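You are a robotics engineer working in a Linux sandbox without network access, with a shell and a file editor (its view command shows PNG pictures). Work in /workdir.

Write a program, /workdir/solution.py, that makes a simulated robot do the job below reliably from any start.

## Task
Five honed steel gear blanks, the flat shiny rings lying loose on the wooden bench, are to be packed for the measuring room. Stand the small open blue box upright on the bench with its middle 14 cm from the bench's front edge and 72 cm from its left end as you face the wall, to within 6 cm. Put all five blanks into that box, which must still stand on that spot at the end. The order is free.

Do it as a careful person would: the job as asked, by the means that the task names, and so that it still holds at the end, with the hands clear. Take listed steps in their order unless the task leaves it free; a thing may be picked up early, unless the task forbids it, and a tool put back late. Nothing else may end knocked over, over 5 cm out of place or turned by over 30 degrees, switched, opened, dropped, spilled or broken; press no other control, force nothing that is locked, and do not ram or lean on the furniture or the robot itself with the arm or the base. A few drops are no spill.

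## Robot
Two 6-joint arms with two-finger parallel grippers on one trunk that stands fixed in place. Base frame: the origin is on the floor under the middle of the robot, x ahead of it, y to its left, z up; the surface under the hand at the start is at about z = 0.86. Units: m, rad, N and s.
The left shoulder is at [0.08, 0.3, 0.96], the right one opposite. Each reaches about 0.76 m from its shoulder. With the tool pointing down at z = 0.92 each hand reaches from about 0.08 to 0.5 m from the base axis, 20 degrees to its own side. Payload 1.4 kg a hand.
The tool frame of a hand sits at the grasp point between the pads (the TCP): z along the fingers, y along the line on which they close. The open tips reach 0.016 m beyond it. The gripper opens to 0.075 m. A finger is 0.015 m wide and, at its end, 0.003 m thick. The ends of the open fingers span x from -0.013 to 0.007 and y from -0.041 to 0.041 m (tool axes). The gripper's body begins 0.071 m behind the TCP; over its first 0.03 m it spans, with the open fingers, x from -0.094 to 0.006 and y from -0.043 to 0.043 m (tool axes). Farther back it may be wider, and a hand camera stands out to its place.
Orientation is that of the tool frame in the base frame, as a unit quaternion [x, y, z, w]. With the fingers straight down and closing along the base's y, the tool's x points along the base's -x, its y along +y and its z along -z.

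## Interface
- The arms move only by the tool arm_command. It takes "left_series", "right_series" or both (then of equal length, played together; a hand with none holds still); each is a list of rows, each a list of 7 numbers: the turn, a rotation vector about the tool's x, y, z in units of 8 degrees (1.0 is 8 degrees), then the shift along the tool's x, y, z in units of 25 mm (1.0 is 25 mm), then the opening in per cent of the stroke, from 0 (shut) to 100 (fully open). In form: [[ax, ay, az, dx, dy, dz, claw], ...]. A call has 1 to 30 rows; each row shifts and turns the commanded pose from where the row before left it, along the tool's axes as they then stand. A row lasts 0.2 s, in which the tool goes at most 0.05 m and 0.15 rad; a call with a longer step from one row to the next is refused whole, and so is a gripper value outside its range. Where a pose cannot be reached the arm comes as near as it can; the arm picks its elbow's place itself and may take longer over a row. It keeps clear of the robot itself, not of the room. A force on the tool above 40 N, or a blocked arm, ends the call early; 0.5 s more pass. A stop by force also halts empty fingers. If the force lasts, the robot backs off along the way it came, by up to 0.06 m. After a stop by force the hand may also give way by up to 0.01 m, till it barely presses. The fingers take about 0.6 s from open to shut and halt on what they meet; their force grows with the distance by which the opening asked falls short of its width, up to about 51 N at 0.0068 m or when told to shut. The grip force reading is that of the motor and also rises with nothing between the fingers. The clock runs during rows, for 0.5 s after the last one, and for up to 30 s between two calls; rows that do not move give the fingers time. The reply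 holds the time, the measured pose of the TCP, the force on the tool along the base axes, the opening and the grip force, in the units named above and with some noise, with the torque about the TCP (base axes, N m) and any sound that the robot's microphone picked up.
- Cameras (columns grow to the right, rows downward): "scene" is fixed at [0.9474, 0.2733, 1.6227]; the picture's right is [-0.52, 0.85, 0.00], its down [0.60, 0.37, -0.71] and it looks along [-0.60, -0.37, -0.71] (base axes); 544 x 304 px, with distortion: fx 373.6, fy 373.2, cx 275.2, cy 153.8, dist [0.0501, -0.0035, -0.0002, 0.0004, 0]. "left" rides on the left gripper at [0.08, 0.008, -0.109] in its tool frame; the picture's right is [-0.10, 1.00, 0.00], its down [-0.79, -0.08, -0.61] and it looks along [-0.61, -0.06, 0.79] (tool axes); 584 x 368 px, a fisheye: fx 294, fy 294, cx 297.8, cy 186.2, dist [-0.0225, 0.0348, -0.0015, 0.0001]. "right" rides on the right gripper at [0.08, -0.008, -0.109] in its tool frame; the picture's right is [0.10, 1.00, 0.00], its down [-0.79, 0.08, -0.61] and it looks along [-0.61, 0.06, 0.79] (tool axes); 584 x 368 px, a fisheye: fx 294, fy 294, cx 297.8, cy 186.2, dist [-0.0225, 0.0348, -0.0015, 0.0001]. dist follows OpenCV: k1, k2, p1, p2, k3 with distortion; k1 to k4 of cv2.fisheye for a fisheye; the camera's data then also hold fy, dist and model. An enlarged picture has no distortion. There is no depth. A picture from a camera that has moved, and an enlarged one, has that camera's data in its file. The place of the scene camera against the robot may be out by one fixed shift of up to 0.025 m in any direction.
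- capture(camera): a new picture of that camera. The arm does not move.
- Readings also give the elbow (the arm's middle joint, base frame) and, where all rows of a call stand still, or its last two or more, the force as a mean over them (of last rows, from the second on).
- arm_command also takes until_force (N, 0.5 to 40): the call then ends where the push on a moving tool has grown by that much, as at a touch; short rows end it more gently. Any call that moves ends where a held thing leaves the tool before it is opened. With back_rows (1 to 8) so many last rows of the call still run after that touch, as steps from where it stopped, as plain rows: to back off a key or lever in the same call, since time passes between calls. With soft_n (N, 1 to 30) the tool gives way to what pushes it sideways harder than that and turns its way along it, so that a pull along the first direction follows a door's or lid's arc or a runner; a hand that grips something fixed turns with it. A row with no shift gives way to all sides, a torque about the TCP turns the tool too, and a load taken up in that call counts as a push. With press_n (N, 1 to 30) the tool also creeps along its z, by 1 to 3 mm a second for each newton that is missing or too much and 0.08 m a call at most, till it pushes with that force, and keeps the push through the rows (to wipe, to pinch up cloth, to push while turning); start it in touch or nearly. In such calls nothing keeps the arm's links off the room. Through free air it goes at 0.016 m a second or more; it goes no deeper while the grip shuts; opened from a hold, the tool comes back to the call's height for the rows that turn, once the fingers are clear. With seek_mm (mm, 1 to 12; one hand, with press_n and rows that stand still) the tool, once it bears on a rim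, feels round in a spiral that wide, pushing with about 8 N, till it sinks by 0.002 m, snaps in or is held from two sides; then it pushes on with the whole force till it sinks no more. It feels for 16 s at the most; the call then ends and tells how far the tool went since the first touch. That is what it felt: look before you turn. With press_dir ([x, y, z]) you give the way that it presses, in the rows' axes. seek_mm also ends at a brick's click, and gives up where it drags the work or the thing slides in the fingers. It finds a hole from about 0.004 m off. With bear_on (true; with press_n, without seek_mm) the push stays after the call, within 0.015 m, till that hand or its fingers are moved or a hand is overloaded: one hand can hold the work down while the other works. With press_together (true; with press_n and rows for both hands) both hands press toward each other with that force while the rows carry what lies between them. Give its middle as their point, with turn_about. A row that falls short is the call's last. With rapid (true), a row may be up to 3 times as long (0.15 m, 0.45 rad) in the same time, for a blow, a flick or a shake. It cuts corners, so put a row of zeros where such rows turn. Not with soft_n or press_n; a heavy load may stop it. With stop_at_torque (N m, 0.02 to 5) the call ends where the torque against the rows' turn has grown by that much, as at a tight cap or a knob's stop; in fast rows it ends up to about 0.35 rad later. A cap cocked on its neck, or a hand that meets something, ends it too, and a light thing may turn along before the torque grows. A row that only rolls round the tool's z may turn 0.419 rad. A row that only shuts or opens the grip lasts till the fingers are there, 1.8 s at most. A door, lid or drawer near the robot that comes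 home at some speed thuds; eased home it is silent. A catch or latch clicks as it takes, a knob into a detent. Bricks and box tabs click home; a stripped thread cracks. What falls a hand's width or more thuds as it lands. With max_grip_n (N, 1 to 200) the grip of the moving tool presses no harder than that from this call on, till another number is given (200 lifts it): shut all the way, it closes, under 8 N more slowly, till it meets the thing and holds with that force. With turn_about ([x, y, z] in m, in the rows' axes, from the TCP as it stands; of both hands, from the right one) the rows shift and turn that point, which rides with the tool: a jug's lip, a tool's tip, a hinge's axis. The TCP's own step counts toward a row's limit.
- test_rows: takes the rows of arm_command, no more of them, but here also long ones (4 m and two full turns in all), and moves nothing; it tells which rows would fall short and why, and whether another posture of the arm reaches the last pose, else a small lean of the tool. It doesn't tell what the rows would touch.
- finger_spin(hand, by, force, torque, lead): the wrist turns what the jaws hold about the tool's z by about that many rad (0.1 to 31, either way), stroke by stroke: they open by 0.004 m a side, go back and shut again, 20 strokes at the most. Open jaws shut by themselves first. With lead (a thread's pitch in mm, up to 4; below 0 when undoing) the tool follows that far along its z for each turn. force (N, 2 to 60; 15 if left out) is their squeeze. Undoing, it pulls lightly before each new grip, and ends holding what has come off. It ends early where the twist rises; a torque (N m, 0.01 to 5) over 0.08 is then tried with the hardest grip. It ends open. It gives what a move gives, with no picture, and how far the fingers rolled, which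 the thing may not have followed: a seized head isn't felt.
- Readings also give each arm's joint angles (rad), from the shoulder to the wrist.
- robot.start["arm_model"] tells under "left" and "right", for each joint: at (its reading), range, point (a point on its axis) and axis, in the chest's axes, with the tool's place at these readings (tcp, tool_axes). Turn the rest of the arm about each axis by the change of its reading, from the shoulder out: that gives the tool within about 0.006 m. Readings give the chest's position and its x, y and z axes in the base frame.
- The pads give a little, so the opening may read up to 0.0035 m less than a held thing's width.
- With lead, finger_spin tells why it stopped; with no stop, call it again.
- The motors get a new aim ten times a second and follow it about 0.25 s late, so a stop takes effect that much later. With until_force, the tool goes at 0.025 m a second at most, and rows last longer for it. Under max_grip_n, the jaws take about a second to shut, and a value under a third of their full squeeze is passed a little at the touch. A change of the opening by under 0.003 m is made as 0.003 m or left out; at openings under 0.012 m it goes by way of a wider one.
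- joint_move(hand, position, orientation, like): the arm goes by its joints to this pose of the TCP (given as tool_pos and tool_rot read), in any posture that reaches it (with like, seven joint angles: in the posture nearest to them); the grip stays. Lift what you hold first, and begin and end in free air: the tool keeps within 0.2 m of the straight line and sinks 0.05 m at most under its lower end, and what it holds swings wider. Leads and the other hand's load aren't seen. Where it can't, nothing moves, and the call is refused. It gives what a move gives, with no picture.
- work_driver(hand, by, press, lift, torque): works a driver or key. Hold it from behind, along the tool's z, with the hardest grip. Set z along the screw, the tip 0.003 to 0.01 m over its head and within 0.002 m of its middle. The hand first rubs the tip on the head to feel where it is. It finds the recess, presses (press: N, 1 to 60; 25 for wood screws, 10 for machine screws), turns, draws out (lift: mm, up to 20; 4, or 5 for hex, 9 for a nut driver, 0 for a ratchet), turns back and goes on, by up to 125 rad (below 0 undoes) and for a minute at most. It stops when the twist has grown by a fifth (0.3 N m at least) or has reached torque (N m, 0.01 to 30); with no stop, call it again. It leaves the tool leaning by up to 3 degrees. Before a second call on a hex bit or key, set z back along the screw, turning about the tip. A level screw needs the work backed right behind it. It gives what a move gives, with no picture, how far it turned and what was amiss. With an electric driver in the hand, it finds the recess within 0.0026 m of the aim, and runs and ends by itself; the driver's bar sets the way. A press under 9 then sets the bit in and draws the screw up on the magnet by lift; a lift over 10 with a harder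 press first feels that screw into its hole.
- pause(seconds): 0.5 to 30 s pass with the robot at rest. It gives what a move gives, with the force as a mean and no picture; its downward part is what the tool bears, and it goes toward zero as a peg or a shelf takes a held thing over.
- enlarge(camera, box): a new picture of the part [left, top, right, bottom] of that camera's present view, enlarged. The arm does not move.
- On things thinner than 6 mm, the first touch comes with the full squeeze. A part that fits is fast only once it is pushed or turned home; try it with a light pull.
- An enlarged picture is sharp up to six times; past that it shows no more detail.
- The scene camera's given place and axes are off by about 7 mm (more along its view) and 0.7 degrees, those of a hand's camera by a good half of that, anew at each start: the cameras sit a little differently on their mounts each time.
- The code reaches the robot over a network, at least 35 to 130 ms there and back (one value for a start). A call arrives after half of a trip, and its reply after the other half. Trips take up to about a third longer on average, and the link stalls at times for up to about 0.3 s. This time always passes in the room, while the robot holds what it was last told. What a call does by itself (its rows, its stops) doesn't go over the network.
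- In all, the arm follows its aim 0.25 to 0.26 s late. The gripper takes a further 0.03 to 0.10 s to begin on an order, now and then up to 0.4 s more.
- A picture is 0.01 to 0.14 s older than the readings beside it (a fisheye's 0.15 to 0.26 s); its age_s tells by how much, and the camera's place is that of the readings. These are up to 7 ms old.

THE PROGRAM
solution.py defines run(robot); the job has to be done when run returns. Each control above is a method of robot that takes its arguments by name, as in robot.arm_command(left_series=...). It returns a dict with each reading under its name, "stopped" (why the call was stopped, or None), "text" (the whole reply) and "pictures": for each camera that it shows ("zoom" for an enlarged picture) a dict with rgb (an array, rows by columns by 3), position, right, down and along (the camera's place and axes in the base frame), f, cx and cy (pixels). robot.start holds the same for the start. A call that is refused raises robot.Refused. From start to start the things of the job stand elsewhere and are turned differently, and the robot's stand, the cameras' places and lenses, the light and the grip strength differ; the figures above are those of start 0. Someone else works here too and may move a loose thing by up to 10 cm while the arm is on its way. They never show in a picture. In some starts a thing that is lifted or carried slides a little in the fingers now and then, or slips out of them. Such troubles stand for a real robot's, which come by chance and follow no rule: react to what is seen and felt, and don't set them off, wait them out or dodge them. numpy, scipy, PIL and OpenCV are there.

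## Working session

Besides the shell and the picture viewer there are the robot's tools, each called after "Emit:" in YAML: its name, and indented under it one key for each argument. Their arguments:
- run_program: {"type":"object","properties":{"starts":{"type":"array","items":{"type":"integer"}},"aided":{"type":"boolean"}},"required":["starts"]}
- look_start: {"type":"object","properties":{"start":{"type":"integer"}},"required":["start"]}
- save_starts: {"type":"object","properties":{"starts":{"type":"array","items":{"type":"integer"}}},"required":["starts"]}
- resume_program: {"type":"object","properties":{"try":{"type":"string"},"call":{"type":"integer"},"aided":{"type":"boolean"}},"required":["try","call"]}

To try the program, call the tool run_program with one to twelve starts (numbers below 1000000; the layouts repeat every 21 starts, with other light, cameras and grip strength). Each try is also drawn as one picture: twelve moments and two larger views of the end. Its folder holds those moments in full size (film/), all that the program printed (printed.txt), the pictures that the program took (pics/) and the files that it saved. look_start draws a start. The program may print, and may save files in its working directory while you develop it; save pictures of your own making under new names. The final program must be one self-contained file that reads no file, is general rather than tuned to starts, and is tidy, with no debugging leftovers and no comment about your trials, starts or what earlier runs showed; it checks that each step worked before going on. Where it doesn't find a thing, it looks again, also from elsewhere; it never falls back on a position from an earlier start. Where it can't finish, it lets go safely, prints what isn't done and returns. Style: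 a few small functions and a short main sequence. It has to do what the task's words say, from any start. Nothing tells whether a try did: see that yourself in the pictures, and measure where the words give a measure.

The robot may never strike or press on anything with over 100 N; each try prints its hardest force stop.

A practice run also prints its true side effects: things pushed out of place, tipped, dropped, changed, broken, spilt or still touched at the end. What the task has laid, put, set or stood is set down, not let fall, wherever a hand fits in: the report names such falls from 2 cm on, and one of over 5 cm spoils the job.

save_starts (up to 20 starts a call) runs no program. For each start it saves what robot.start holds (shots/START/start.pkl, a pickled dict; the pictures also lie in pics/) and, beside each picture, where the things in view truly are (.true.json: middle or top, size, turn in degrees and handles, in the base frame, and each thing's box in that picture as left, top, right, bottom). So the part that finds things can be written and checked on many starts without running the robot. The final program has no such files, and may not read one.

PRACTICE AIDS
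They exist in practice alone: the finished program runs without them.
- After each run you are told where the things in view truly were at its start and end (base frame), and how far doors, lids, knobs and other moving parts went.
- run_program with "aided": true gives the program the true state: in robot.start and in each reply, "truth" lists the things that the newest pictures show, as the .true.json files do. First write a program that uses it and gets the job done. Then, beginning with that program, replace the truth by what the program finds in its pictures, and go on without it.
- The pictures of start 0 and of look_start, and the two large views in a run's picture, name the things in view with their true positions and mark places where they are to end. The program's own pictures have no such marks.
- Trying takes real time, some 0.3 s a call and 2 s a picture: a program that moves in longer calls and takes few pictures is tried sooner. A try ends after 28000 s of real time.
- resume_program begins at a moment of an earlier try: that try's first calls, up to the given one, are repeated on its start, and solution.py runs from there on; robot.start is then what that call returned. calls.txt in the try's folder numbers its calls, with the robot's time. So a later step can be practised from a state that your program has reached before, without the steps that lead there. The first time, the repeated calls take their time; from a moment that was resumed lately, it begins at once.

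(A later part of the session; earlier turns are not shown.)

```bash
cd /workdir; cat > summ.py <<'E'
import json,pickle,numpy as np,cv2
for s in range(40):
    d=pickle.load(open(f'shots/{s}/start.pkl','rb'))
    th={}
    for c in ['scene','left','right']:
        for t in json.load(open(f'shots/{s}/pics/000_{c}.true.json'))['things']:
            th[(t['name'],tuple(t.get('centre',t.get('top',[0]))))]=t
    p=d['pictures']['scene']
    print('==',s,'cam',p['position'],p['along'],p['f'],p['rgb'].shape,'L',d['left_tool_pos'],'R',d['right_tool_pos'],d['chest position'])
    if s<22:
      for k,t in sorted(th.items()):
        print('    ',k,t.get('size'),t.get('yaw'),t.get('tilt'))
E
python3 summ.py
```

```text
== 0 cam [0.9474 0.2733 1.6227] [-0.6022 -0.3679 -0.7086] 373.6 (304, 544, 3) L [0.3969, 0.3019, 0.8856] R [0.3071, -0.2976, 0.8843] [0.0, 0.0, 0.9601]
     ('blue peg tray', (0.69, 0.141, 0.893)) [0.33, 0.21, 0.065] -90.0 0
     ('checking bench top', (0.69, -0.23, 0.86)) [1.56, 0.76] 90.0 None
     ('chip brush', (0.701, 0.48, 0.89)) [0.212, 0.036, 0.06] -180.0 0
     ('green peg tray', (0.69, -0.529, 0.893)) [0.33, 0.21, 0.065] -90.0 0
     ('honed gear blank', (0.35, 0.202, 0.866)) [0.084, 0.083, 0.012] 81.0 0
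     ('honed gear blank', (0.368, -0.284, 0.866)) [0.084, 0.083, 0.011] -74.0 0
     ('honed gear blank', (0.424, 0.021, 0.866)) [0.084, 0.083, 0.012] -64.0 0
     ('honed gear blank', (0.506, 0.235, 0.866)) [0.084, 0.083, 0.012] -17.0 0
     ('honed gear blank', (0.559, -0.277, 0.866)) [0.084, 0.083, 0.012] 178.0 0
     ('sample box', (0.632, -0.114, 0.9)) [0.1, 0.13, 0.08] -173.0 0
     ('sponge', (0.69, 0.386, 0.876)) None None None
== 1 cam [ 1.0168 -0.0329  1.686 ] [-0.6057  0.0018 -0.7957] 395.4 (304, 544, 3) L [0.3049, 0.3005, 0.8849] R [0.3954, -0.2996, 0.8849] [0.0001, -0.0002, 0.96]
     ('green peg tray', (0.751, -0.465, 0.893)) [0.33, 0.21, 0.065] -90.0 0
     ('honed gear blank', (0.438, 0.257, 0.866)) [0.084, 0.083, 0.012] -142.0 0
     ('honed gear blank', (0.469, -0.241, 0.866)) [0.084, 0.083, 0.011] 89.0 0
     ('honed gear blank', (0.501, 0.1, 0.866)) [0.084, 0.083, 0.012] 90.0 0
     ('honed gear blank', (0.569, 0.216, 0.866)) [0.084, 0.083, 0.012] -132.0 0
     ('honed gear blank', (0.571, -0.29, 0.866)) [0.084, 0.083, 0.012] 90.0 0
     ('sample box', (0.674, -0.128, 0.9)) [0.1, 0.13, 0.08] 23.0 0
     ('top bench drawer', (0.596, -0.62, 0.71)) None None None
== 2 cam [0.9182 0.3918 1.5573] [-0.5915 -0.4421 -0.6744] 369.8 (304, 544, 3) L [0.3072, 0.2975, 0.8856] R [0.398, -0.3027, 0.8848] [0.0001, 0.0002, 0.96]
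     ('blue peg tray', (0.688, 0.255, 0.893)) [0.33, 0.21, 0.065] -90.0 0
     ('checking bench top', (0.74, -0.08, 0.86)) [1.56, 0.76] 90.0 None
     ('green peg tray', (0.688, -0.415, 0.893)) [0.33, 0.21, 0.065] -90.0 0
     ('honed gear blank', (0.379, 0.269, 0.866)) [0.084, 0.083, 0.012] 90.0 0
     ('honed gear blank', (0.399, -0.191, 0.866)) [0.084, 0.083, 0.011] -22.0 0
     ('honed gear blank', (0.437, 0.129, 0.866)) [0.084, 0.083, 0.012] -160.0 0
     ('honed gear blank', (0.508, 0.28, 0.866)) [0.084, 0.083, 0.012] -160.0 0
     ('honed gear blank', (0.513, -0.18, 0.866)) [0.084, 0.083, 0.012] -86.0 0
     ('sample box', (0.628, -0.05, 0.9)) [0.1, 0.13, 0.08] 90.0 0
     ('sponge', (0.688, 0.5, 0.876)) None None None
     ('top bench drawer', (0.546, -0.57, 0.71)) None None None
== 3 cam [ 0.8403 -0.282   1.7265] [-0.4406  0.224  -0.8693] 300.7 (304, 544, 3) L [0.3991, 0.3006, 0.8846] R [0.3054, -0.3001, 0.8843] [-0.0, 0.0001, 0.96]
     ('blue peg tray', (0.683, 0.205, 0.893)) [0.33, 0.21, 0.065] -90.0 0
     ('checking bench top', (0.74, -0.13, 0.86)) [1.56, 0.76] 90.0 None
     ('green peg tray', (0.683, -0.465, 0.893)) [0.33, 0.21, 0.065] -90.0 0
     ('honed gear blank', (0.373, 0.19, 0.866)) [0.084, 0.083, 0.012] 90.0 0
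     ('honed gear blank', (0.383, -0.219, 0.866)) [0.084, 0.083, 0.011] -49.0 0
     ('honed gear blank', (0.433, 0.1, 0.866)) [0.084, 0.083, 0.012] 90.0 0
     ('honed gear blank', (0.497, 0.221, 0.866)) [0.084, 0.083, 0.012] -157.0 0
     ('honed gear blank', (0.499, -0.255, 0.866)) [0.084, 0.083, 0.012] 94.0 0
     ('sample box', (0.681, -0.131, 0.9)) [0.1, 0.13, 0.08] 144.0 0
     ('sponge', (0.683, 0.45, 0.876)) None None None
     ('top bench drawer', (0.546, -0.62, 0.71)) None None None
== 4 cam [ 0.9442 -0.1859  1.6795] [-0.5371  0.1866 -0.8226] 353.2 (304, 544, 3) L [0.3983, 0.2989, 0.8848] R [0.3063, -0.3024, 0.8845] [0.0002, -0.0, 0.96]
     ('blue peg tray', (0.74, 0.222, 0.893)) [0.33, 0.21, 0.065] -90.0 0
     ('checking bench top', (0.74, -0.08, 0.86)) [1.56, 0.76] 90.0 None
     ('honed gear blank', (0.381, -0.226, 0.866)) [0.084, 0.083, 0.011] -107.0 0
     ('honed gear blank', (0.383, 0.189, 0.866)) [0.084, 0.083, 0.012] 99.0 0
     ('honed gear blank', (0.49, 0.117, 0.866)) [0.084, 0.083, 0.012] 90.0 0
     ('honed gear blank', (0.528, -0.163, 0.866)) [0.084, 0.083, 0.012] 52.0 0
     ('honed gear blank', (0.53, 0.298, 0.866)) [0.084, 0.083, 0.012] 117.0 0
     ('sample box', (0.68, -0.083, 0.9)) [0.1, 0.13, 0.08] 90.0 0
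     ('sponge', (0.74, 0.467, 0.876)) None None None
     ('top bench drawer', (0.546, -0.57, 0.71)) None None None
== 5 cam [0.967  0.5591 1.4852] [-0.5946 -0.5538 -0.5829] 366.7 (304, 544, 3) L [0.3065, 0.2999, 0.8846] R [0.3067, -0.2994, 0.8842] [0.0, 0.0, 0.9601]
     ('blue peg tray', (0.74, 0.295, 0.893)) [0.33, 0.21, 0.065] -90.0 0
     ('checking bench top', (0.74, -0.08, 0.86)) [1.56, 0.76] 90.0 None
     ('green peg tray', (0.74, -0.375, 0.893)) [0.33, 0.21, 0.065] -90.0 0
     ('honed gear blank', (0.403, -0.226, 0.866)) [0.084, 0.083, 0.011] -64.0 0
     ('honed gear blank', (0.407, 0.359, 0.866)) [0.084, 0.083, 0.012] -14.0 0
     ('honed gear blank', (0.484, 0.144, 0.866)) [0.084, 0.083, 0.012] -38.0 0
     ('honed gear blank', (0.553, -0.225, 0.866)) [0.084, 0.083, 0.012] -62.0 0
     ('honed gear blank', (0.563, 0.338, 0.866)) [0.084, 0.083, 0.012] -126.0 0
     ('sample box', (0.646, -0.053, 0.9)) [0.1, 0.13, 0.08] 11.0 0
     ('top bench drawer', (0.546, -0.57, 0.71)) None None None
== 6 cam [0.8551 0.5077 1.525 ] [-0.489  -0.6194 -0.6142] 402.1 (304, 544, 3) L [0.3054, 0.3001, 0.8859] R [0.3986, -0.3031, 0.8854] [-0.0003, -0.0001, 0.9599]
     ('blue peg tray', (0.635, 0.205, 0.893)) [0.33, 0.21, 0.065] -90.0 0
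     ('checking bench top', (0.69, -0.13, 0.86)) [1.56, 0.76] 90.0 None
     ('green peg tray', (0.635, -0.465, 0.893)) [0.33, 0.21, 0.065] -90.0 0
     ('honed gear blank', (0.334, -0.23, 0.866)) [0.084, 0.083, 0.011] -94.0 0
     ('honed gear blank', (0.359, 0.278, 0.866)) [0.084, 0.083, 0.012] -98.0 0
     ('honed gear blank', (0.409, 0.097, 0.866)) [0.084, 0.083, 0.012] 105.0 0
     ('honed gear blank', (0.468, 0.22, 0.866)) [0.084, 0.083, 0.012] 85.0 0
     ('honed gear blank', (0.523, -0.225, 0.866)) [0.084, 0.083, 0.012] -142.0 0
     ('sample box', (0.628, -0.061, 0.9)) [0.1, 0.13, 0.08] 37.0 0
     ('sponge', (0.635, 0.45, 0.876)) None None None
     ('top bench drawer', (0.496, -0.62, 0.71)) None None None
== 7 cam [ 1.0404 -0.0037  1.6347] [-0.6355  0.0029 -0.7721] 336.8 (304, 544, 3) L [0.3996, 0.3006, 0.886] R [0.3962, -0.2994, 0.8849] [0.0002, -0.0, 0.9598]
     ('blue peg tray', (0.79, 0.226, 0.893)) [0.33, 0.21, 0.065] -90.0 0
     ('checking bench top', (0.79, -0.08, 0.86)) [1.56, 0.76] 90.0 None
     ('green peg tray', (0.79, -0.444, 0.893)) [0.33, 0.21, 0.065] -90.0 0
     ('honed gear blank', (0.42, -0.159, 0.866)) [0.084, 0.083, 0.011] 0.0 0
     ('honed gear blank', (0.434, 0.166, 0.866)) [0.084, 0.083, 0.012] 176.0 0
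     ('honed gear blank', (0.54, 0.121, 0.866)) [0.084, 0.083, 0.012] 90.0 0
     ('honed gear blank', (0.592, -0.226, 0.866)) [0.084, 0.083, 0.012] -161.0 0
     ('honed gear blank', (0.602, 0.24, 0.866)) [0.084, 0.083, 0.012] 116.0 0
     ('sample box', (0.728, -0.061, 0.9)) [0.1, 0.13, 0.08] 88.0 0
     ('sponge', (0.79, 0.471, 0.876)) None None None
     ('top bench drawer', (0.596, -0.57, 0.71)) None None None
== 8 cam [ 0.7892 -0.6404  1.5071] [-0.3582  0.6561 -0.6643] 344.8 (304, 544, 3) L [0.3972, 0.3022, 0.885] R [0.3026, -0.3027, 0.8845] [-0.0, -0.0, 0.9599]
     ('blue peg tray', (0.682, 0.155, 0.893)) [0.33, 0.21, 0.065] -90.0 0
     ('checking bench top', (0.74, -0.18, 0.86)) [1.56, 0.76] 90.0 None
     ('green peg tray', (0.682, -0.515, 0.893)) [0.33, 0.21, 0.065] -90.0 0
     ('honed gear blank', (0.373, 0.207, 0.866)) [0.084, 0.083, 0.012] 92.0 0
     ('honed gear blank', (0.381, -0.248, 0.866)) [0.084, 0.083, 0.011] 78.0 0
     ('honed gear blank', (0.401, 0.069, 0.866)) [0.084, 0.083, 0.012] -88.0 0
     ('honed gear blank', (0.5, -0.323, 0.866)) [0.084, 0.083, 0.012] 14.0 0
     ('honed gear blank', (0.505, 0.229, 0.866)) [0.084, 0.083, 0.012] -19.0 0
     ('sample box', (0.684, -0.156, 0.9)) [0.1, 0.13, 0.08] -42.0 0
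     ('sponge', (0.682, 0.4, 0.876)) None None None
== 9 cam [ 0.6555 -0.7109  1.4864] [-0.2985  0.7331 -0.6111] 383.1 (304, 544, 3) L [0.3059, 0.3002, 0.8848] R [0.3068, -0.3009, 0.8845] [-0.0001, 0.0001, 0.9602]
     ('blue peg tray', (0.684, 0.255, 0.893)) [0.33, 0.21, 0.065] -90.0 0
     ('checking bench top', (0.74, -0.08, 0.86)) [1.56, 0.76] 90.0 None
     ('green peg tray', (0.684, -0.415, 0.893)) [0.33, 0.21, 0.065] -90.0 0
     ('honed gear blank', (0.374, 0.24, 0.866)) [0.084, 0.083, 0.012] 90.0 0
     ('honed gear blank', (0.396, -0.285, 0.866)) [0.084, 0.083, 0.011] -157.0 0
     ('honed gear blank', (0.437, 0.141, 0.866)) [0.084, 0.083, 0.012] 179.0 0
     ('honed gear blank', (0.503, 0.278, 0.866)) [0.084, 0.083, 0.012] -47.0 0
     ('honed gear blank', (0.543, -0.176, 0.866)) [0.084, 0.083, 0.012] 136.0 0
     ('sample box', (0.693, -0.046, 0.9)) [0.1, 0.13, 0.08] -29.0 0
     ('sponge', (0.684, 0.5, 0.876)) None None None
     ('top bench drawer', (0.546, -0.57, 0.71)) None None None
== 10 cam [0.6939 0.5606 1.6266] [-0.2665 -0.6144 -0.7426] 345.4 (304, 544, 3) L [0.3072, 0.2978, 0.8862] R [0.3982, -0.2989, 0.8856] [-0.0001, 0.0001, 0.96]
     ('blue peg tray', (0.74, 0.225, 0.893)) [0.33, 0.21, 0.065] -90.0 0
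     ('checking bench top', (0.74, -0.13, 0.86)) [1.56, 0.76] 90.0 None
     ('green peg tray', (0.74, -0.445, 0.893)) [0.33, 0.21, 0.065] -90.0 0
     ('honed gear blank', (0.424, 0.306, 0.866)) [0.084, 0.083, 0.012] 73.0 0
     ('honed gear blank', (0.449, -0.232, 0.866)) [0.084, 0.083, 0.011] 130.0 0
     ('honed gear blank', (0.476, 0.086, 0.866)) [0.084, 0.083, 0.012] -91.0 0
     ('honed gear blank', (0.545, 0.231, 0.866)) [0.084, 0.083, 0.012] -171.0 0
     ('honed gear blank', (0.596, -0.2, 0.866)) [0.084, 0.083, 0.012] -171.0 0
     ('sample box', (0.627, -0.032, 0.9)) [0.1, 0.13, 0.08] 104.0 0
     ('top bench drawer', (0.546, -0.62, 0.71)) None None None
== 11 cam [0.7694 0.9542 1.7574] [-0.2454 -0.7277 -0.6405] 406.4 (304, 544, 3) L [0.3058, 0.2986, 0.884] R [0.3984, -0.2982, 0.8846] [-0.0002, 0.0, 0.9602]
     ('blue peg tray', (0.74, 0.327, 0.893)) [0.33, 0.21, 0.065] -90.0 0
     ('checking bench top', (0.74, 0.02, 0.86)) [1.56, 0.76] 90.0 None
     ('green peg tray', (0.74, -0.343, 0.893)) [0.33, 0.21, 0.065] -90.0 0
     ('honed gear blank', (0.381, -0.196, 0.866)) [0.084, 0.083, 0.011] 120.0 0
     ('honed gear blank', (0.421, 0.345, 0.866)) [0.084, 0.083, 0.012] 174.0 0
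     ('honed gear blank', (0.49, 0.222, 0.866)) [0.084, 0.083, 0.012] 90.0 0
     ('honed gear blank', (0.535, 0.327, 0.866)) [0.084, 0.083, 0.012] 172.0 0
     ('honed gear blank', (0.551, -0.223, 0.866)) [0.084, 0.083, 0.012] -174.0 0
     ('middle bench drawer', (0.539, -0.47, 0.512)) None None None
     ('sample box', (0.678, 0.069, 0.9)) [0.1, 0.13, 0.08] -89.0 0
     ('top bench drawer', (0.546, -0.47, 0.71)) None None None
== 12 cam [ 0.6546 -0.6169  1.7323] [-0.2325  0.4756 -0.8484] 302.6 (304, 544, 3) L [0.3991, 0.2988, 0.886] R [0.305, -0.2984, 0.8842] [-0.0, -0.0, 0.9601]
     ('blue peg tray', (0.74, 0.178, 0.893)) [0.33, 0.21, 0.065] -90.0 0
     ('checking bench top', (0.74, -0.13, 0.86)) [1.56, 0.76] 90.0 None
     ('honed gear blank', (0.438, 0.183, 0.866)) [0.084, 0.083, 0.012] 64.0 0
     ('honed gear blank', (0.439, -0.367, 0.866)) [0.084, 0.083, 0.011] 3.0 0
     ('honed gear blank', (0.49, 0.073, 0.866)) [0.084, 0.083, 0.012] 90.0 0
     ('honed gear blank', (0.56, 0.163, 0.866)) [0.084, 0.083, 0.012] 90.0 0
     ('honed gear blank', (0.569, -0.412, 0.866)) [0.084, 0.083, 0.012] -74.0 0
     ('sample box', (0.693, -0.183, 0.9)) [0.1, 0.13, 0.08] -179.0 0
     ('sponge', (0.74, 0.423, 0.876)) None None None
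     ('top bench drawer', (0.546, -0.62, 0.71)) None None None
== 13 cam [0.9683 0.4735 1.5314] [-0.5853 -0.5054 -0.634 ] 373.0 (304, 544, 3) L [0.3979, 0.3004, 0.8869] R [0.3994, -0.2997, 0.8862] [-0.0001, 0.0001, 0.9601]
     ('blue peg tray', (0.79, 0.24, 0.893)) [0.33, 0.21, 0.065] -90.0 0
     ('checking bench top', (0.79, -0.13, 0.86)) [1.56, 0.76] 90.0 None
     ('green peg tray', (0.79, -0.43, 0.893)) [0.33, 0.21, 0.065] -90.0 0
     ('honed gear blank', (0.439, 0.303, 0.866)) [0.084, 0.083, 0.012] 160.0 0
     ('honed gear blank', (0.444, -0.198, 0.866)) [0.084, 0.083, 0.011] -115.0 0
     ('honed gear blank', (0.55, 0.108, 0.866)) [0.084, 0.083, 0.012] 175.0 0
     ('honed gear blank', (0.59, 0.262, 0.866)) [0.084, 0.083, 0.012] -97.0 0
     ('honed gear blank', (0.595, -0.23, 0.866)) [0.084, 0.083, 0.012] -176.0 0
     ('sample box', (0.631, -0.06, 0.9)) [0.1, 0.13, 0.08] -112.0 0
     ('sponge', (0.79, 0.485, 0.876)) None None None
     ('top bench drawer', (0.596, -0.62, 0.71)) None None None
== 14 cam [ 0.8596 -0.4307  1.6196] [-0.4451  0.443  -0.7782] 346.2 (304, 544, 3) L [0.3995, 0.2982, 0.8859] R [0.3939, -0.2991, 0.8849] [-0.0, 0.0001, 0.96]
     ('blue peg tray', (0.79, 0.341, 0.893)) [0.33, 0.21, 0.065] -90.0 0
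     ('checking bench top', (0.79, -0.03, 0.86)) [1.56, 0.76] 90.0 None
     ('green peg tray', (0.79, -0.329, 0.893)) [0.33, 0.21, 0.065] -90.0 0
     ('honed gear blank', (0.442, 0.304, 0.866)) [0.084, 0.083, 0.012] -3.0 0
     ('honed gear blank', (0.477, -0.174, 0.866)) [0.084, 0.083, 0.011] 67.0 0
     ('honed gear blank', (0.567, 0.211, 0.866)) [0.084, 0.083, 0.012] 138.0 0
     ('honed gear blank', (0.602, -0.206, 0.866)) [0.084, 0.083, 0.012] -112.0 0
     ('honed gear blank', (0.607, 0.347, 0.866)) [0.084, 0.083, 0.012] 7.0 0
     ('sample box', (0.639, 0.039, 0.9)) [0.1, 0.13, 0.08] -119.0 0
     ('top bench drawer', (0.596, -0.52, 0.71)) None None None
== 15 cam [0.6556 0.4744 1.7478] [-0.2236 -0.4885 -0.8434] 296.5 (304, 544, 3) L [0.3067, 0.3, 0.885] R [0.3067, -0.2988, 0.8846] [0.0, -0.0, 0.96]
     ('blue peg tray', (0.747, 0.305, 0.893)) [0.33, 0.21, 0.065] -90.0 0
     ('checking bench top', (0.79, -0.03, 0.86)) [1.56, 0.76] 90.0 None
     ('green peg tray', (0.747, -0.365, 0.893)) [0.33, 0.21, 0.065] -90.0 0
     ('honed gear blank', (0.437, 0.29, 0.866)) [0.084, 0.083, 0.012] 90.0 0
     ('honed gear blank', (0.439, -0.265, 0.866)) [0.084, 0.083, 0.011] 85.0 0
     ('honed gear blank', (0.48, 0.189, 0.866)) [0.084, 0.083, 0.012] 1.0 0
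     ('honed gear blank', (0.538, -0.136, 0.866)) [0.084, 0.083, 0.012] 177.0 0
     ('honed gear blank', (0.557, 0.319, 0.866)) [0.084, 0.083, 0.012] -102.0 0
     ('sample box', (0.665, -0.015, 0.9)) [0.1, 0.13, 0.08] 173.0 0
     ('top bench drawer', (0.596, -0.52, 0.71)) None None None
== 16 cam [ 0.9968 -0.5175  1.4826] [-0.5996  0.5288 -0.6007] 396.3 (304, 544, 3) L [0.3965, 0.3002, 0.8856] R [0.3971, -0.303, 0.8853] [0.0, -0.0, 0.9601]
     ('blue peg tray', (0.74, 0.193, 0.893)) [0.33, 0.21, 0.065] -90.0 0
     ('checking bench top', (0.74, -0.18, 0.86)) [1.56, 0.76] 90.0 None
     ('green peg tray', (0.74, -0.477, 0.893)) [0.33, 0.21, 0.065] -90.0 0
     ('honed gear blank', (0.381, 0.208, 0.866)) [0.084, 0.083, 0.012] -5.0 0
     ('honed gear blank', (0.465, -0.282, 0.866)) [0.084, 0.083, 0.011] -151.0 0
     ('honed gear blank', (0.504, 0.075, 0.866)) [0.084, 0.083, 0.012] -86.0 0
     ('honed gear blank', (0.563, 0.217, 0.866)) [0.084, 0.083, 0.012] -60.0 0
     ('honed gear blank', (0.656, -0.245, 0.866)) [0.084, 0.083, 0.012] -21.0 0
     ('sample box', (0.671, -0.071, 0.9)) [0.1, 0.13, 0.08] 26.0 0
     ('sponge', (0.74, 0.438, 0.876)) None None None
     ('top bench drawer', (0.546, -0.67, 0.71)) None None None
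== 17 cam [1.032  0.4125 1.5222] [-0.6627 -0.4333 -0.6108] 372.5 (304, 544, 3) L [0.3068, 0.2995, 0.886] R [0.3983, -0.2987, 0.8856] [-0.0001, 0.0, 0.9601]
     ('blue peg tray', (0.749, 0.305, 0.893)) [0.33, 0.21, 0.065] -90.0 0
     ('checking bench top', (0.79, -0.03, 0.86)) [1.56, 0.76] 90.0 None
     ('green peg tray', (0.749, -0.365, 0.893)) [0.33, 0.21, 0.065] -90.0 0
     ('honed gear blank', (0.423, 0.315, 0.866)) [0.084, 0.083, 0.012] -6.0 0
     ('honed gear blank', (0.447, -0.116, 0.866)) [0.084, 0.083, 0.011] -157.0 0
     ('honed gear blank', (0.521, 0.188, 0.866)) [0.084, 0.083, 0.012] -175.0 0
     ('honed gear blank', (0.543, 0.328, 0.866)) [0.084, 0.083, 0.012] 173.0 0
     ('honed gear blank', (0.552, -0.264, 0.866)) [0.084, 0.083, 0.012] -85.0 0
     ('sample box', (0.588, -0.051, 0.9)) [0.1, 0.13, 0.08] 18.0 0
     ('top bench drawer', (0.596, -0.52, 0.71)) None None None
== 18 cam [ 0.7154 -0.7125  1.4725] [-0.4017  0.6721 -0.622 ] 323.5 (304, 544, 3) L [0.3012, 0.3021, 0.8882] R [0.3067, -0.2978, 0.8847] [-0.0, 0.0, 0.96]
     ('blue peg tray', (0.74, 0.292, 0.893)) [0.33, 0.21, 0.065] -90.0 0
     ('checking bench top', (0.74, -0.08, 0.86)) [1.56, 0.76] 90.0 None
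     ('green peg tray', (0.74, -0.378, 0.893)) [0.33, 0.21, 0.065] -90.0 0
     ('honed gear blank', (0.389, 0.282, 0.866)) [0.084, 0.083, 0.012] 176.0 0
     ('honed gear blank', (0.406, -0.294, 0.866)) [0.084, 0.083, 0.011] 110.0 0
     ('honed gear blank', (0.504, 0.171, 0.866)) [0.084, 0.083, 0.012] -171.0 0
     ('honed gear blank', (0.549, 0.291, 0.866)) [0.084, 0.083, 0.012] -168.0 0
     ('honed gear blank', (0.556, -0.302, 0.866)) [0.084, 0.083, 0.012] 61.0 0
     ('sample box', (0.581, -0.057, 0.9)) [0.1, 0.13, 0.08] -118.0 0
     ('top bench drawer', (0.546, -0.57, 0.71)) None None None
== 19 cam [0.7062 0.6724 1.4614] [-0.2884 -0.7636 -0.5776] 344.8 (304, 544, 3) L [0.3084, 0.3004, 0.8857] R [0.3982, -0.3003, 0.8852] [-0.0, -0.0, 0.9597]
     ('blue peg tray', (0.698, 0.255, 0.893)) [0.33, 0.21, 0.065] -90.0 0
     ('checking bench top', (0.74, -0.08, 0.86)) [1.56, 0.76] 90.0 None
     ('green peg tray', (0.698, -0.415, 0.893)) [0.33, 0.21, 0.065] -90.0 0
     ('honed gear blank', (0.398, 0.283, 0.866)) [0.084, 0.083, 0.012] -77.0 0
     ('honed gear blank', (0.403, -0.153, 0.866)) [0.084, 0.083, 0.011] 175.0 0
     ('honed gear blank', (0.451, 0.139, 0.866)) [0.084, 0.083, 0.012] 130.0 0
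     ('honed gear blank', (0.5, -0.309, 0.866)) [0.084, 0.083, 0.012] 143.0 0
     ('honed gear blank', (0.512, 0.271, 0.866)) [0.084, 0.083, 0.012] -76.0 0
     ('sample box', (0.688, -0.047, 0.9)) [0.1, 0.13, 0.08] 95.0 0
     ('sponge', (0.698, 0.5, 0.876)) None None None
     ('top bench drawer', (0.546, -0.57, 0.71)) None None None
== 20 cam [ 0.6348 -0.6793  1.5557] [-0.2568  0.6707 -0.6959] 361.7 (304, 544, 3) L [0.3025, 0.2995, 0.8886] R [0.3065, -0.2984, 0.8847] [-0.0, -0.0, 0.9599]
     ('blue peg tray', (0.698, 0.255, 0.893)) [0.33, 0.21, 0.065] -90.0 0
     ('checking bench top', (0.74, -0.08, 0.86)) [1.56, 0.76] 90.0 None
     ('green peg tray', (0.698, -0.415, 0.893)) [0.33, 0.21, 0.065] -90.0 0
     ('honed gear blank', (0.391, 0.267, 0.866)) [0.084, 0.083, 0.012] 78.0 0
     ('honed gear blank', (0.43, -0.313, 0.866)) [0.084, 0.083, 0.011] -12.0 0
     ('honed gear blank', (0.462, 0.124, 0.866)) [0.084, 0.083, 0.012] 84.0 0
     ('honed gear blank', (0.5, -0.164, 0.866)) [0.084, 0.083, 0.012] 174.0 0
     ('honed gear blank', (0.518, 0.282, 0.866)) [0.084, 0.083, 0.012] 113.0 0
     ('sample box', (0.693, -0.063, 0.9)) [0.1, 0.13, 0.08] -90.0 0
     ('sponge', (0.698, 0.5, 0.876)) None None None
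     ('top bench drawer', (0.546, -0.57, 0.71)) None None None
== 21 cam [ 0.7429 -0.6076  1.5413] [-0.3613  0.6024 -0.7117] 353.1 (304, 544, 3) L [0.3971, 0.3007, 0.8857] R [0.3069, -0.3002, 0.8845] [0.0, 0.0001, 0.9601]
     ('blue peg tray', (0.69, 0.141, 0.893)) [0.33, 0.21, 0.065] -90.0 0
     ('checking bench top', (0.69, -0.23, 0.86)) [1.56, 0.76] 90.0 None
     ('chip brush', (0.701, 0.48, 0.89)) [0.212, 0.036, 0.06] -180.0 0
     ('green peg tray', (0.69, -0.529, 0.893)) [0.33, 0.21, 0.065] -90.0 0
     ('honed gear blank', (0.35, 0.202, 0.866)) [0.084, 0.083, 0.012] 81.0 0
     ('honed gear blank', (0.368, -0.284, 0.866)) [0.084, 0.083, 0.011] -74.0 0
     ('honed gear blank', (0.424, 0.021, 0.866)) [0.084, 0.083, 0.012] -64.0 0
     ('honed gear blank', (0.506, 0.235, 0.866)) [0.084, 0.083, 0.012] -17.0 0
     ('honed gear blank', (0.559, -0.277, 0.866)) [0.084, 0.083, 0.012] 178.0 0
     ('sample box', (0.632, -0.114, 0.9)) [0.1, 0.13, 0.08] -173.0 0
     ('sponge', (0.69, 0.386, 0.876)) None None None
== 22 cam [ 0.9996 -0.0567  1.6999] [-0.5801  0.0277 -0.8141] 390.4 (304, 544, 3) L [0.3058, 0.3023, 0.8855] R [0.3949, -0.3002, 0.8852] [0.0, 0.0, 0.9602]
== 23 cam [0.8984 0.4893 1.4863] [-0.5608 -0.5644 -0.6058] 374.6 (304, 544, 3) L [0.3072, 0.2983, 0.8857] R [0.3983, -0.3, 0.885] [-0.0001, -0.0001, 0.9601]
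== 24 cam [0.9697 0.0335 1.6944] [-0.597  -0.0855 -0.7977] 349.7 (304, 544, 3) L [0.3991, 0.2985, 0.8846] R [0.3054, -0.2979, 0.8844] [-0.0001, 0.0, 0.96]
== 25 cam [ 0.9667 -0.3258  1.5902] [-0.5942  0.3201 -0.7378] 363.9 (304, 544, 3) L [0.3983, 0.2974, 0.8856] R [0.3063, -0.298, 0.8845] [-0.0001, 0.0002, 0.9601]
== 26 cam [0.0839 0.4669 1.7183] [ 0.3217 -0.4934 -0.8081] 287.6 (304, 544, 3) L [0.3071, 0.3028, 0.8854] R [0.3066, -0.302, 0.8848] [0.0003, -0.0002, 0.9599]
== 27 cam [0.8782 0.0073 1.7298] [-0.5418 -0.0325 -0.8399] 334.3 (304, 544, 3) L [0.3055, 0.2999, 0.8857] R [0.3985, -0.2975, 0.8856] [-0.0001, 0.0, 0.9599]
== 28 cam [ 0.9615 -0.0853  1.6979] [-0.522   0.1095 -0.8459] 327.6 (304, 544, 3) L [0.3994, 0.303, 0.8861] R [0.3963, -0.2993, 0.885] [0.0, 0.0, 0.96]
== 29 cam [ 0.8822 -0.5644  1.5229] [-0.5145  0.54   -0.666 ] 345.2 (304, 544, 3) L [0.3973, 0.3024, 0.885] R [0.3022, -0.3027, 0.8844] [0.0001, 0.0001, 0.96]
== 30 cam [ 0.9919 -0.1001  1.7175] [-0.5674  0.0809 -0.8194] 348.6 (304, 544, 3) L [0.3063, 0.3006, 0.8847] R [0.3069, -0.3002, 0.8846] [0.0001, 0.0001, 0.9599]
== 31 cam [ 0.9869 -0.0185  1.6708] [-0.611   0.0348 -0.7908] 406.4 (304, 544, 3) L [0.3071, 0.2989, 0.8862] R [0.398, -0.2991, 0.8852] [-0.0, 0.0, 0.96]
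== 32 cam [0.4017 0.7344 1.5432] [ 0.0486 -0.7364 -0.6748] 325.3 (304, 544, 3) L [0.3062, 0.2979, 0.8844] R [0.3985, -0.2984, 0.8845] [-0.0, -0.0, 0.9598]
== 33 cam [ 0.1822 -0.5361  1.7567] [ 0.2991  0.4542 -0.8392] 406.4 (304, 544, 3) L [0.3988, 0.3012, 0.8864] R [0.3053, -0.3004, 0.8843] [-0.0002, 0.0002, 0.9599]
== 34 cam [0.8078 0.5918 1.5563] [-0.3799 -0.6379 -0.67  ] 355.2 (304, 544, 3) L [0.3975, 0.3, 0.8873] R [0.3992, -0.297, 0.8858] [-0.0001, 0.0, 0.9599]
== 35 cam [0.8418 1.3757 1.8282] [-0.2022 -0.816  -0.5416] 406.4 (304, 544, 3) L [0.3995, 0.3007, 0.8862] R [0.3944, -0.2992, 0.8853] [-0.0, 0.0002, 0.9599]
== 36 cam [0.6778 0.5485 1.6856] [-0.2461 -0.5615 -0.79  ] 303.8 (304, 544, 3) L [0.3063, 0.3005, 0.8852] R [0.3067, -0.2988, 0.8847] [-0.0001, -0.0001, 0.9599]
== 37 cam [1.0177 0.4119 1.5279] [-0.5814 -0.5329 -0.6148] 406.4 (304, 544, 3) L [0.3966, 0.2999, 0.8861] R [0.3971, -0.2995, 0.8854] [0.0002, 0.0001, 0.9599]
== 38 cam [0.6037 0.6191 1.6523] [-0.173  -0.6094 -0.7737] 325.3 (304, 544, 3) L [0.3071, 0.2986, 0.8857] R [0.3982, -0.3027, 0.8851] [-0.0001, 0.0001, 0.9602]
== 39 cam [0.9127 0.4938 1.5627] [-0.5221 -0.5449 -0.6561] 352.6 (304, 544, 3) L [0.3052, 0.2977, 0.8886] R [0.3069, -0.3004, 0.8845] [0.0, -0.0, 0.96]
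```

```bash
cd /workdir; mkdir -p viz; cat > mont.py <<'E'
import pickle,numpy as np,cv2
for j,rng in enumerate([range(0,12),range(12,24),range(24,36)]):
    ims=[]
    for s in rng:
        d=pickle.load(open(f'shots/{s}/start.pkl','rb'))
        im=cv2.resize(d['pictures']['scene']['rgb'][:,:,::-1],(544,304)).copy()
        cv2.putText(im,str(s),(5,20),0,0.7,(0,255,255),2)
        ims.append(im)
    cv2.imwrite(f'viz/scenes{j}.png',np.vstack([np.hstack(ims[i:i+3]) for i in range(0,12,3)]))
E
python3 mont.py
```

```text
(no output)
```

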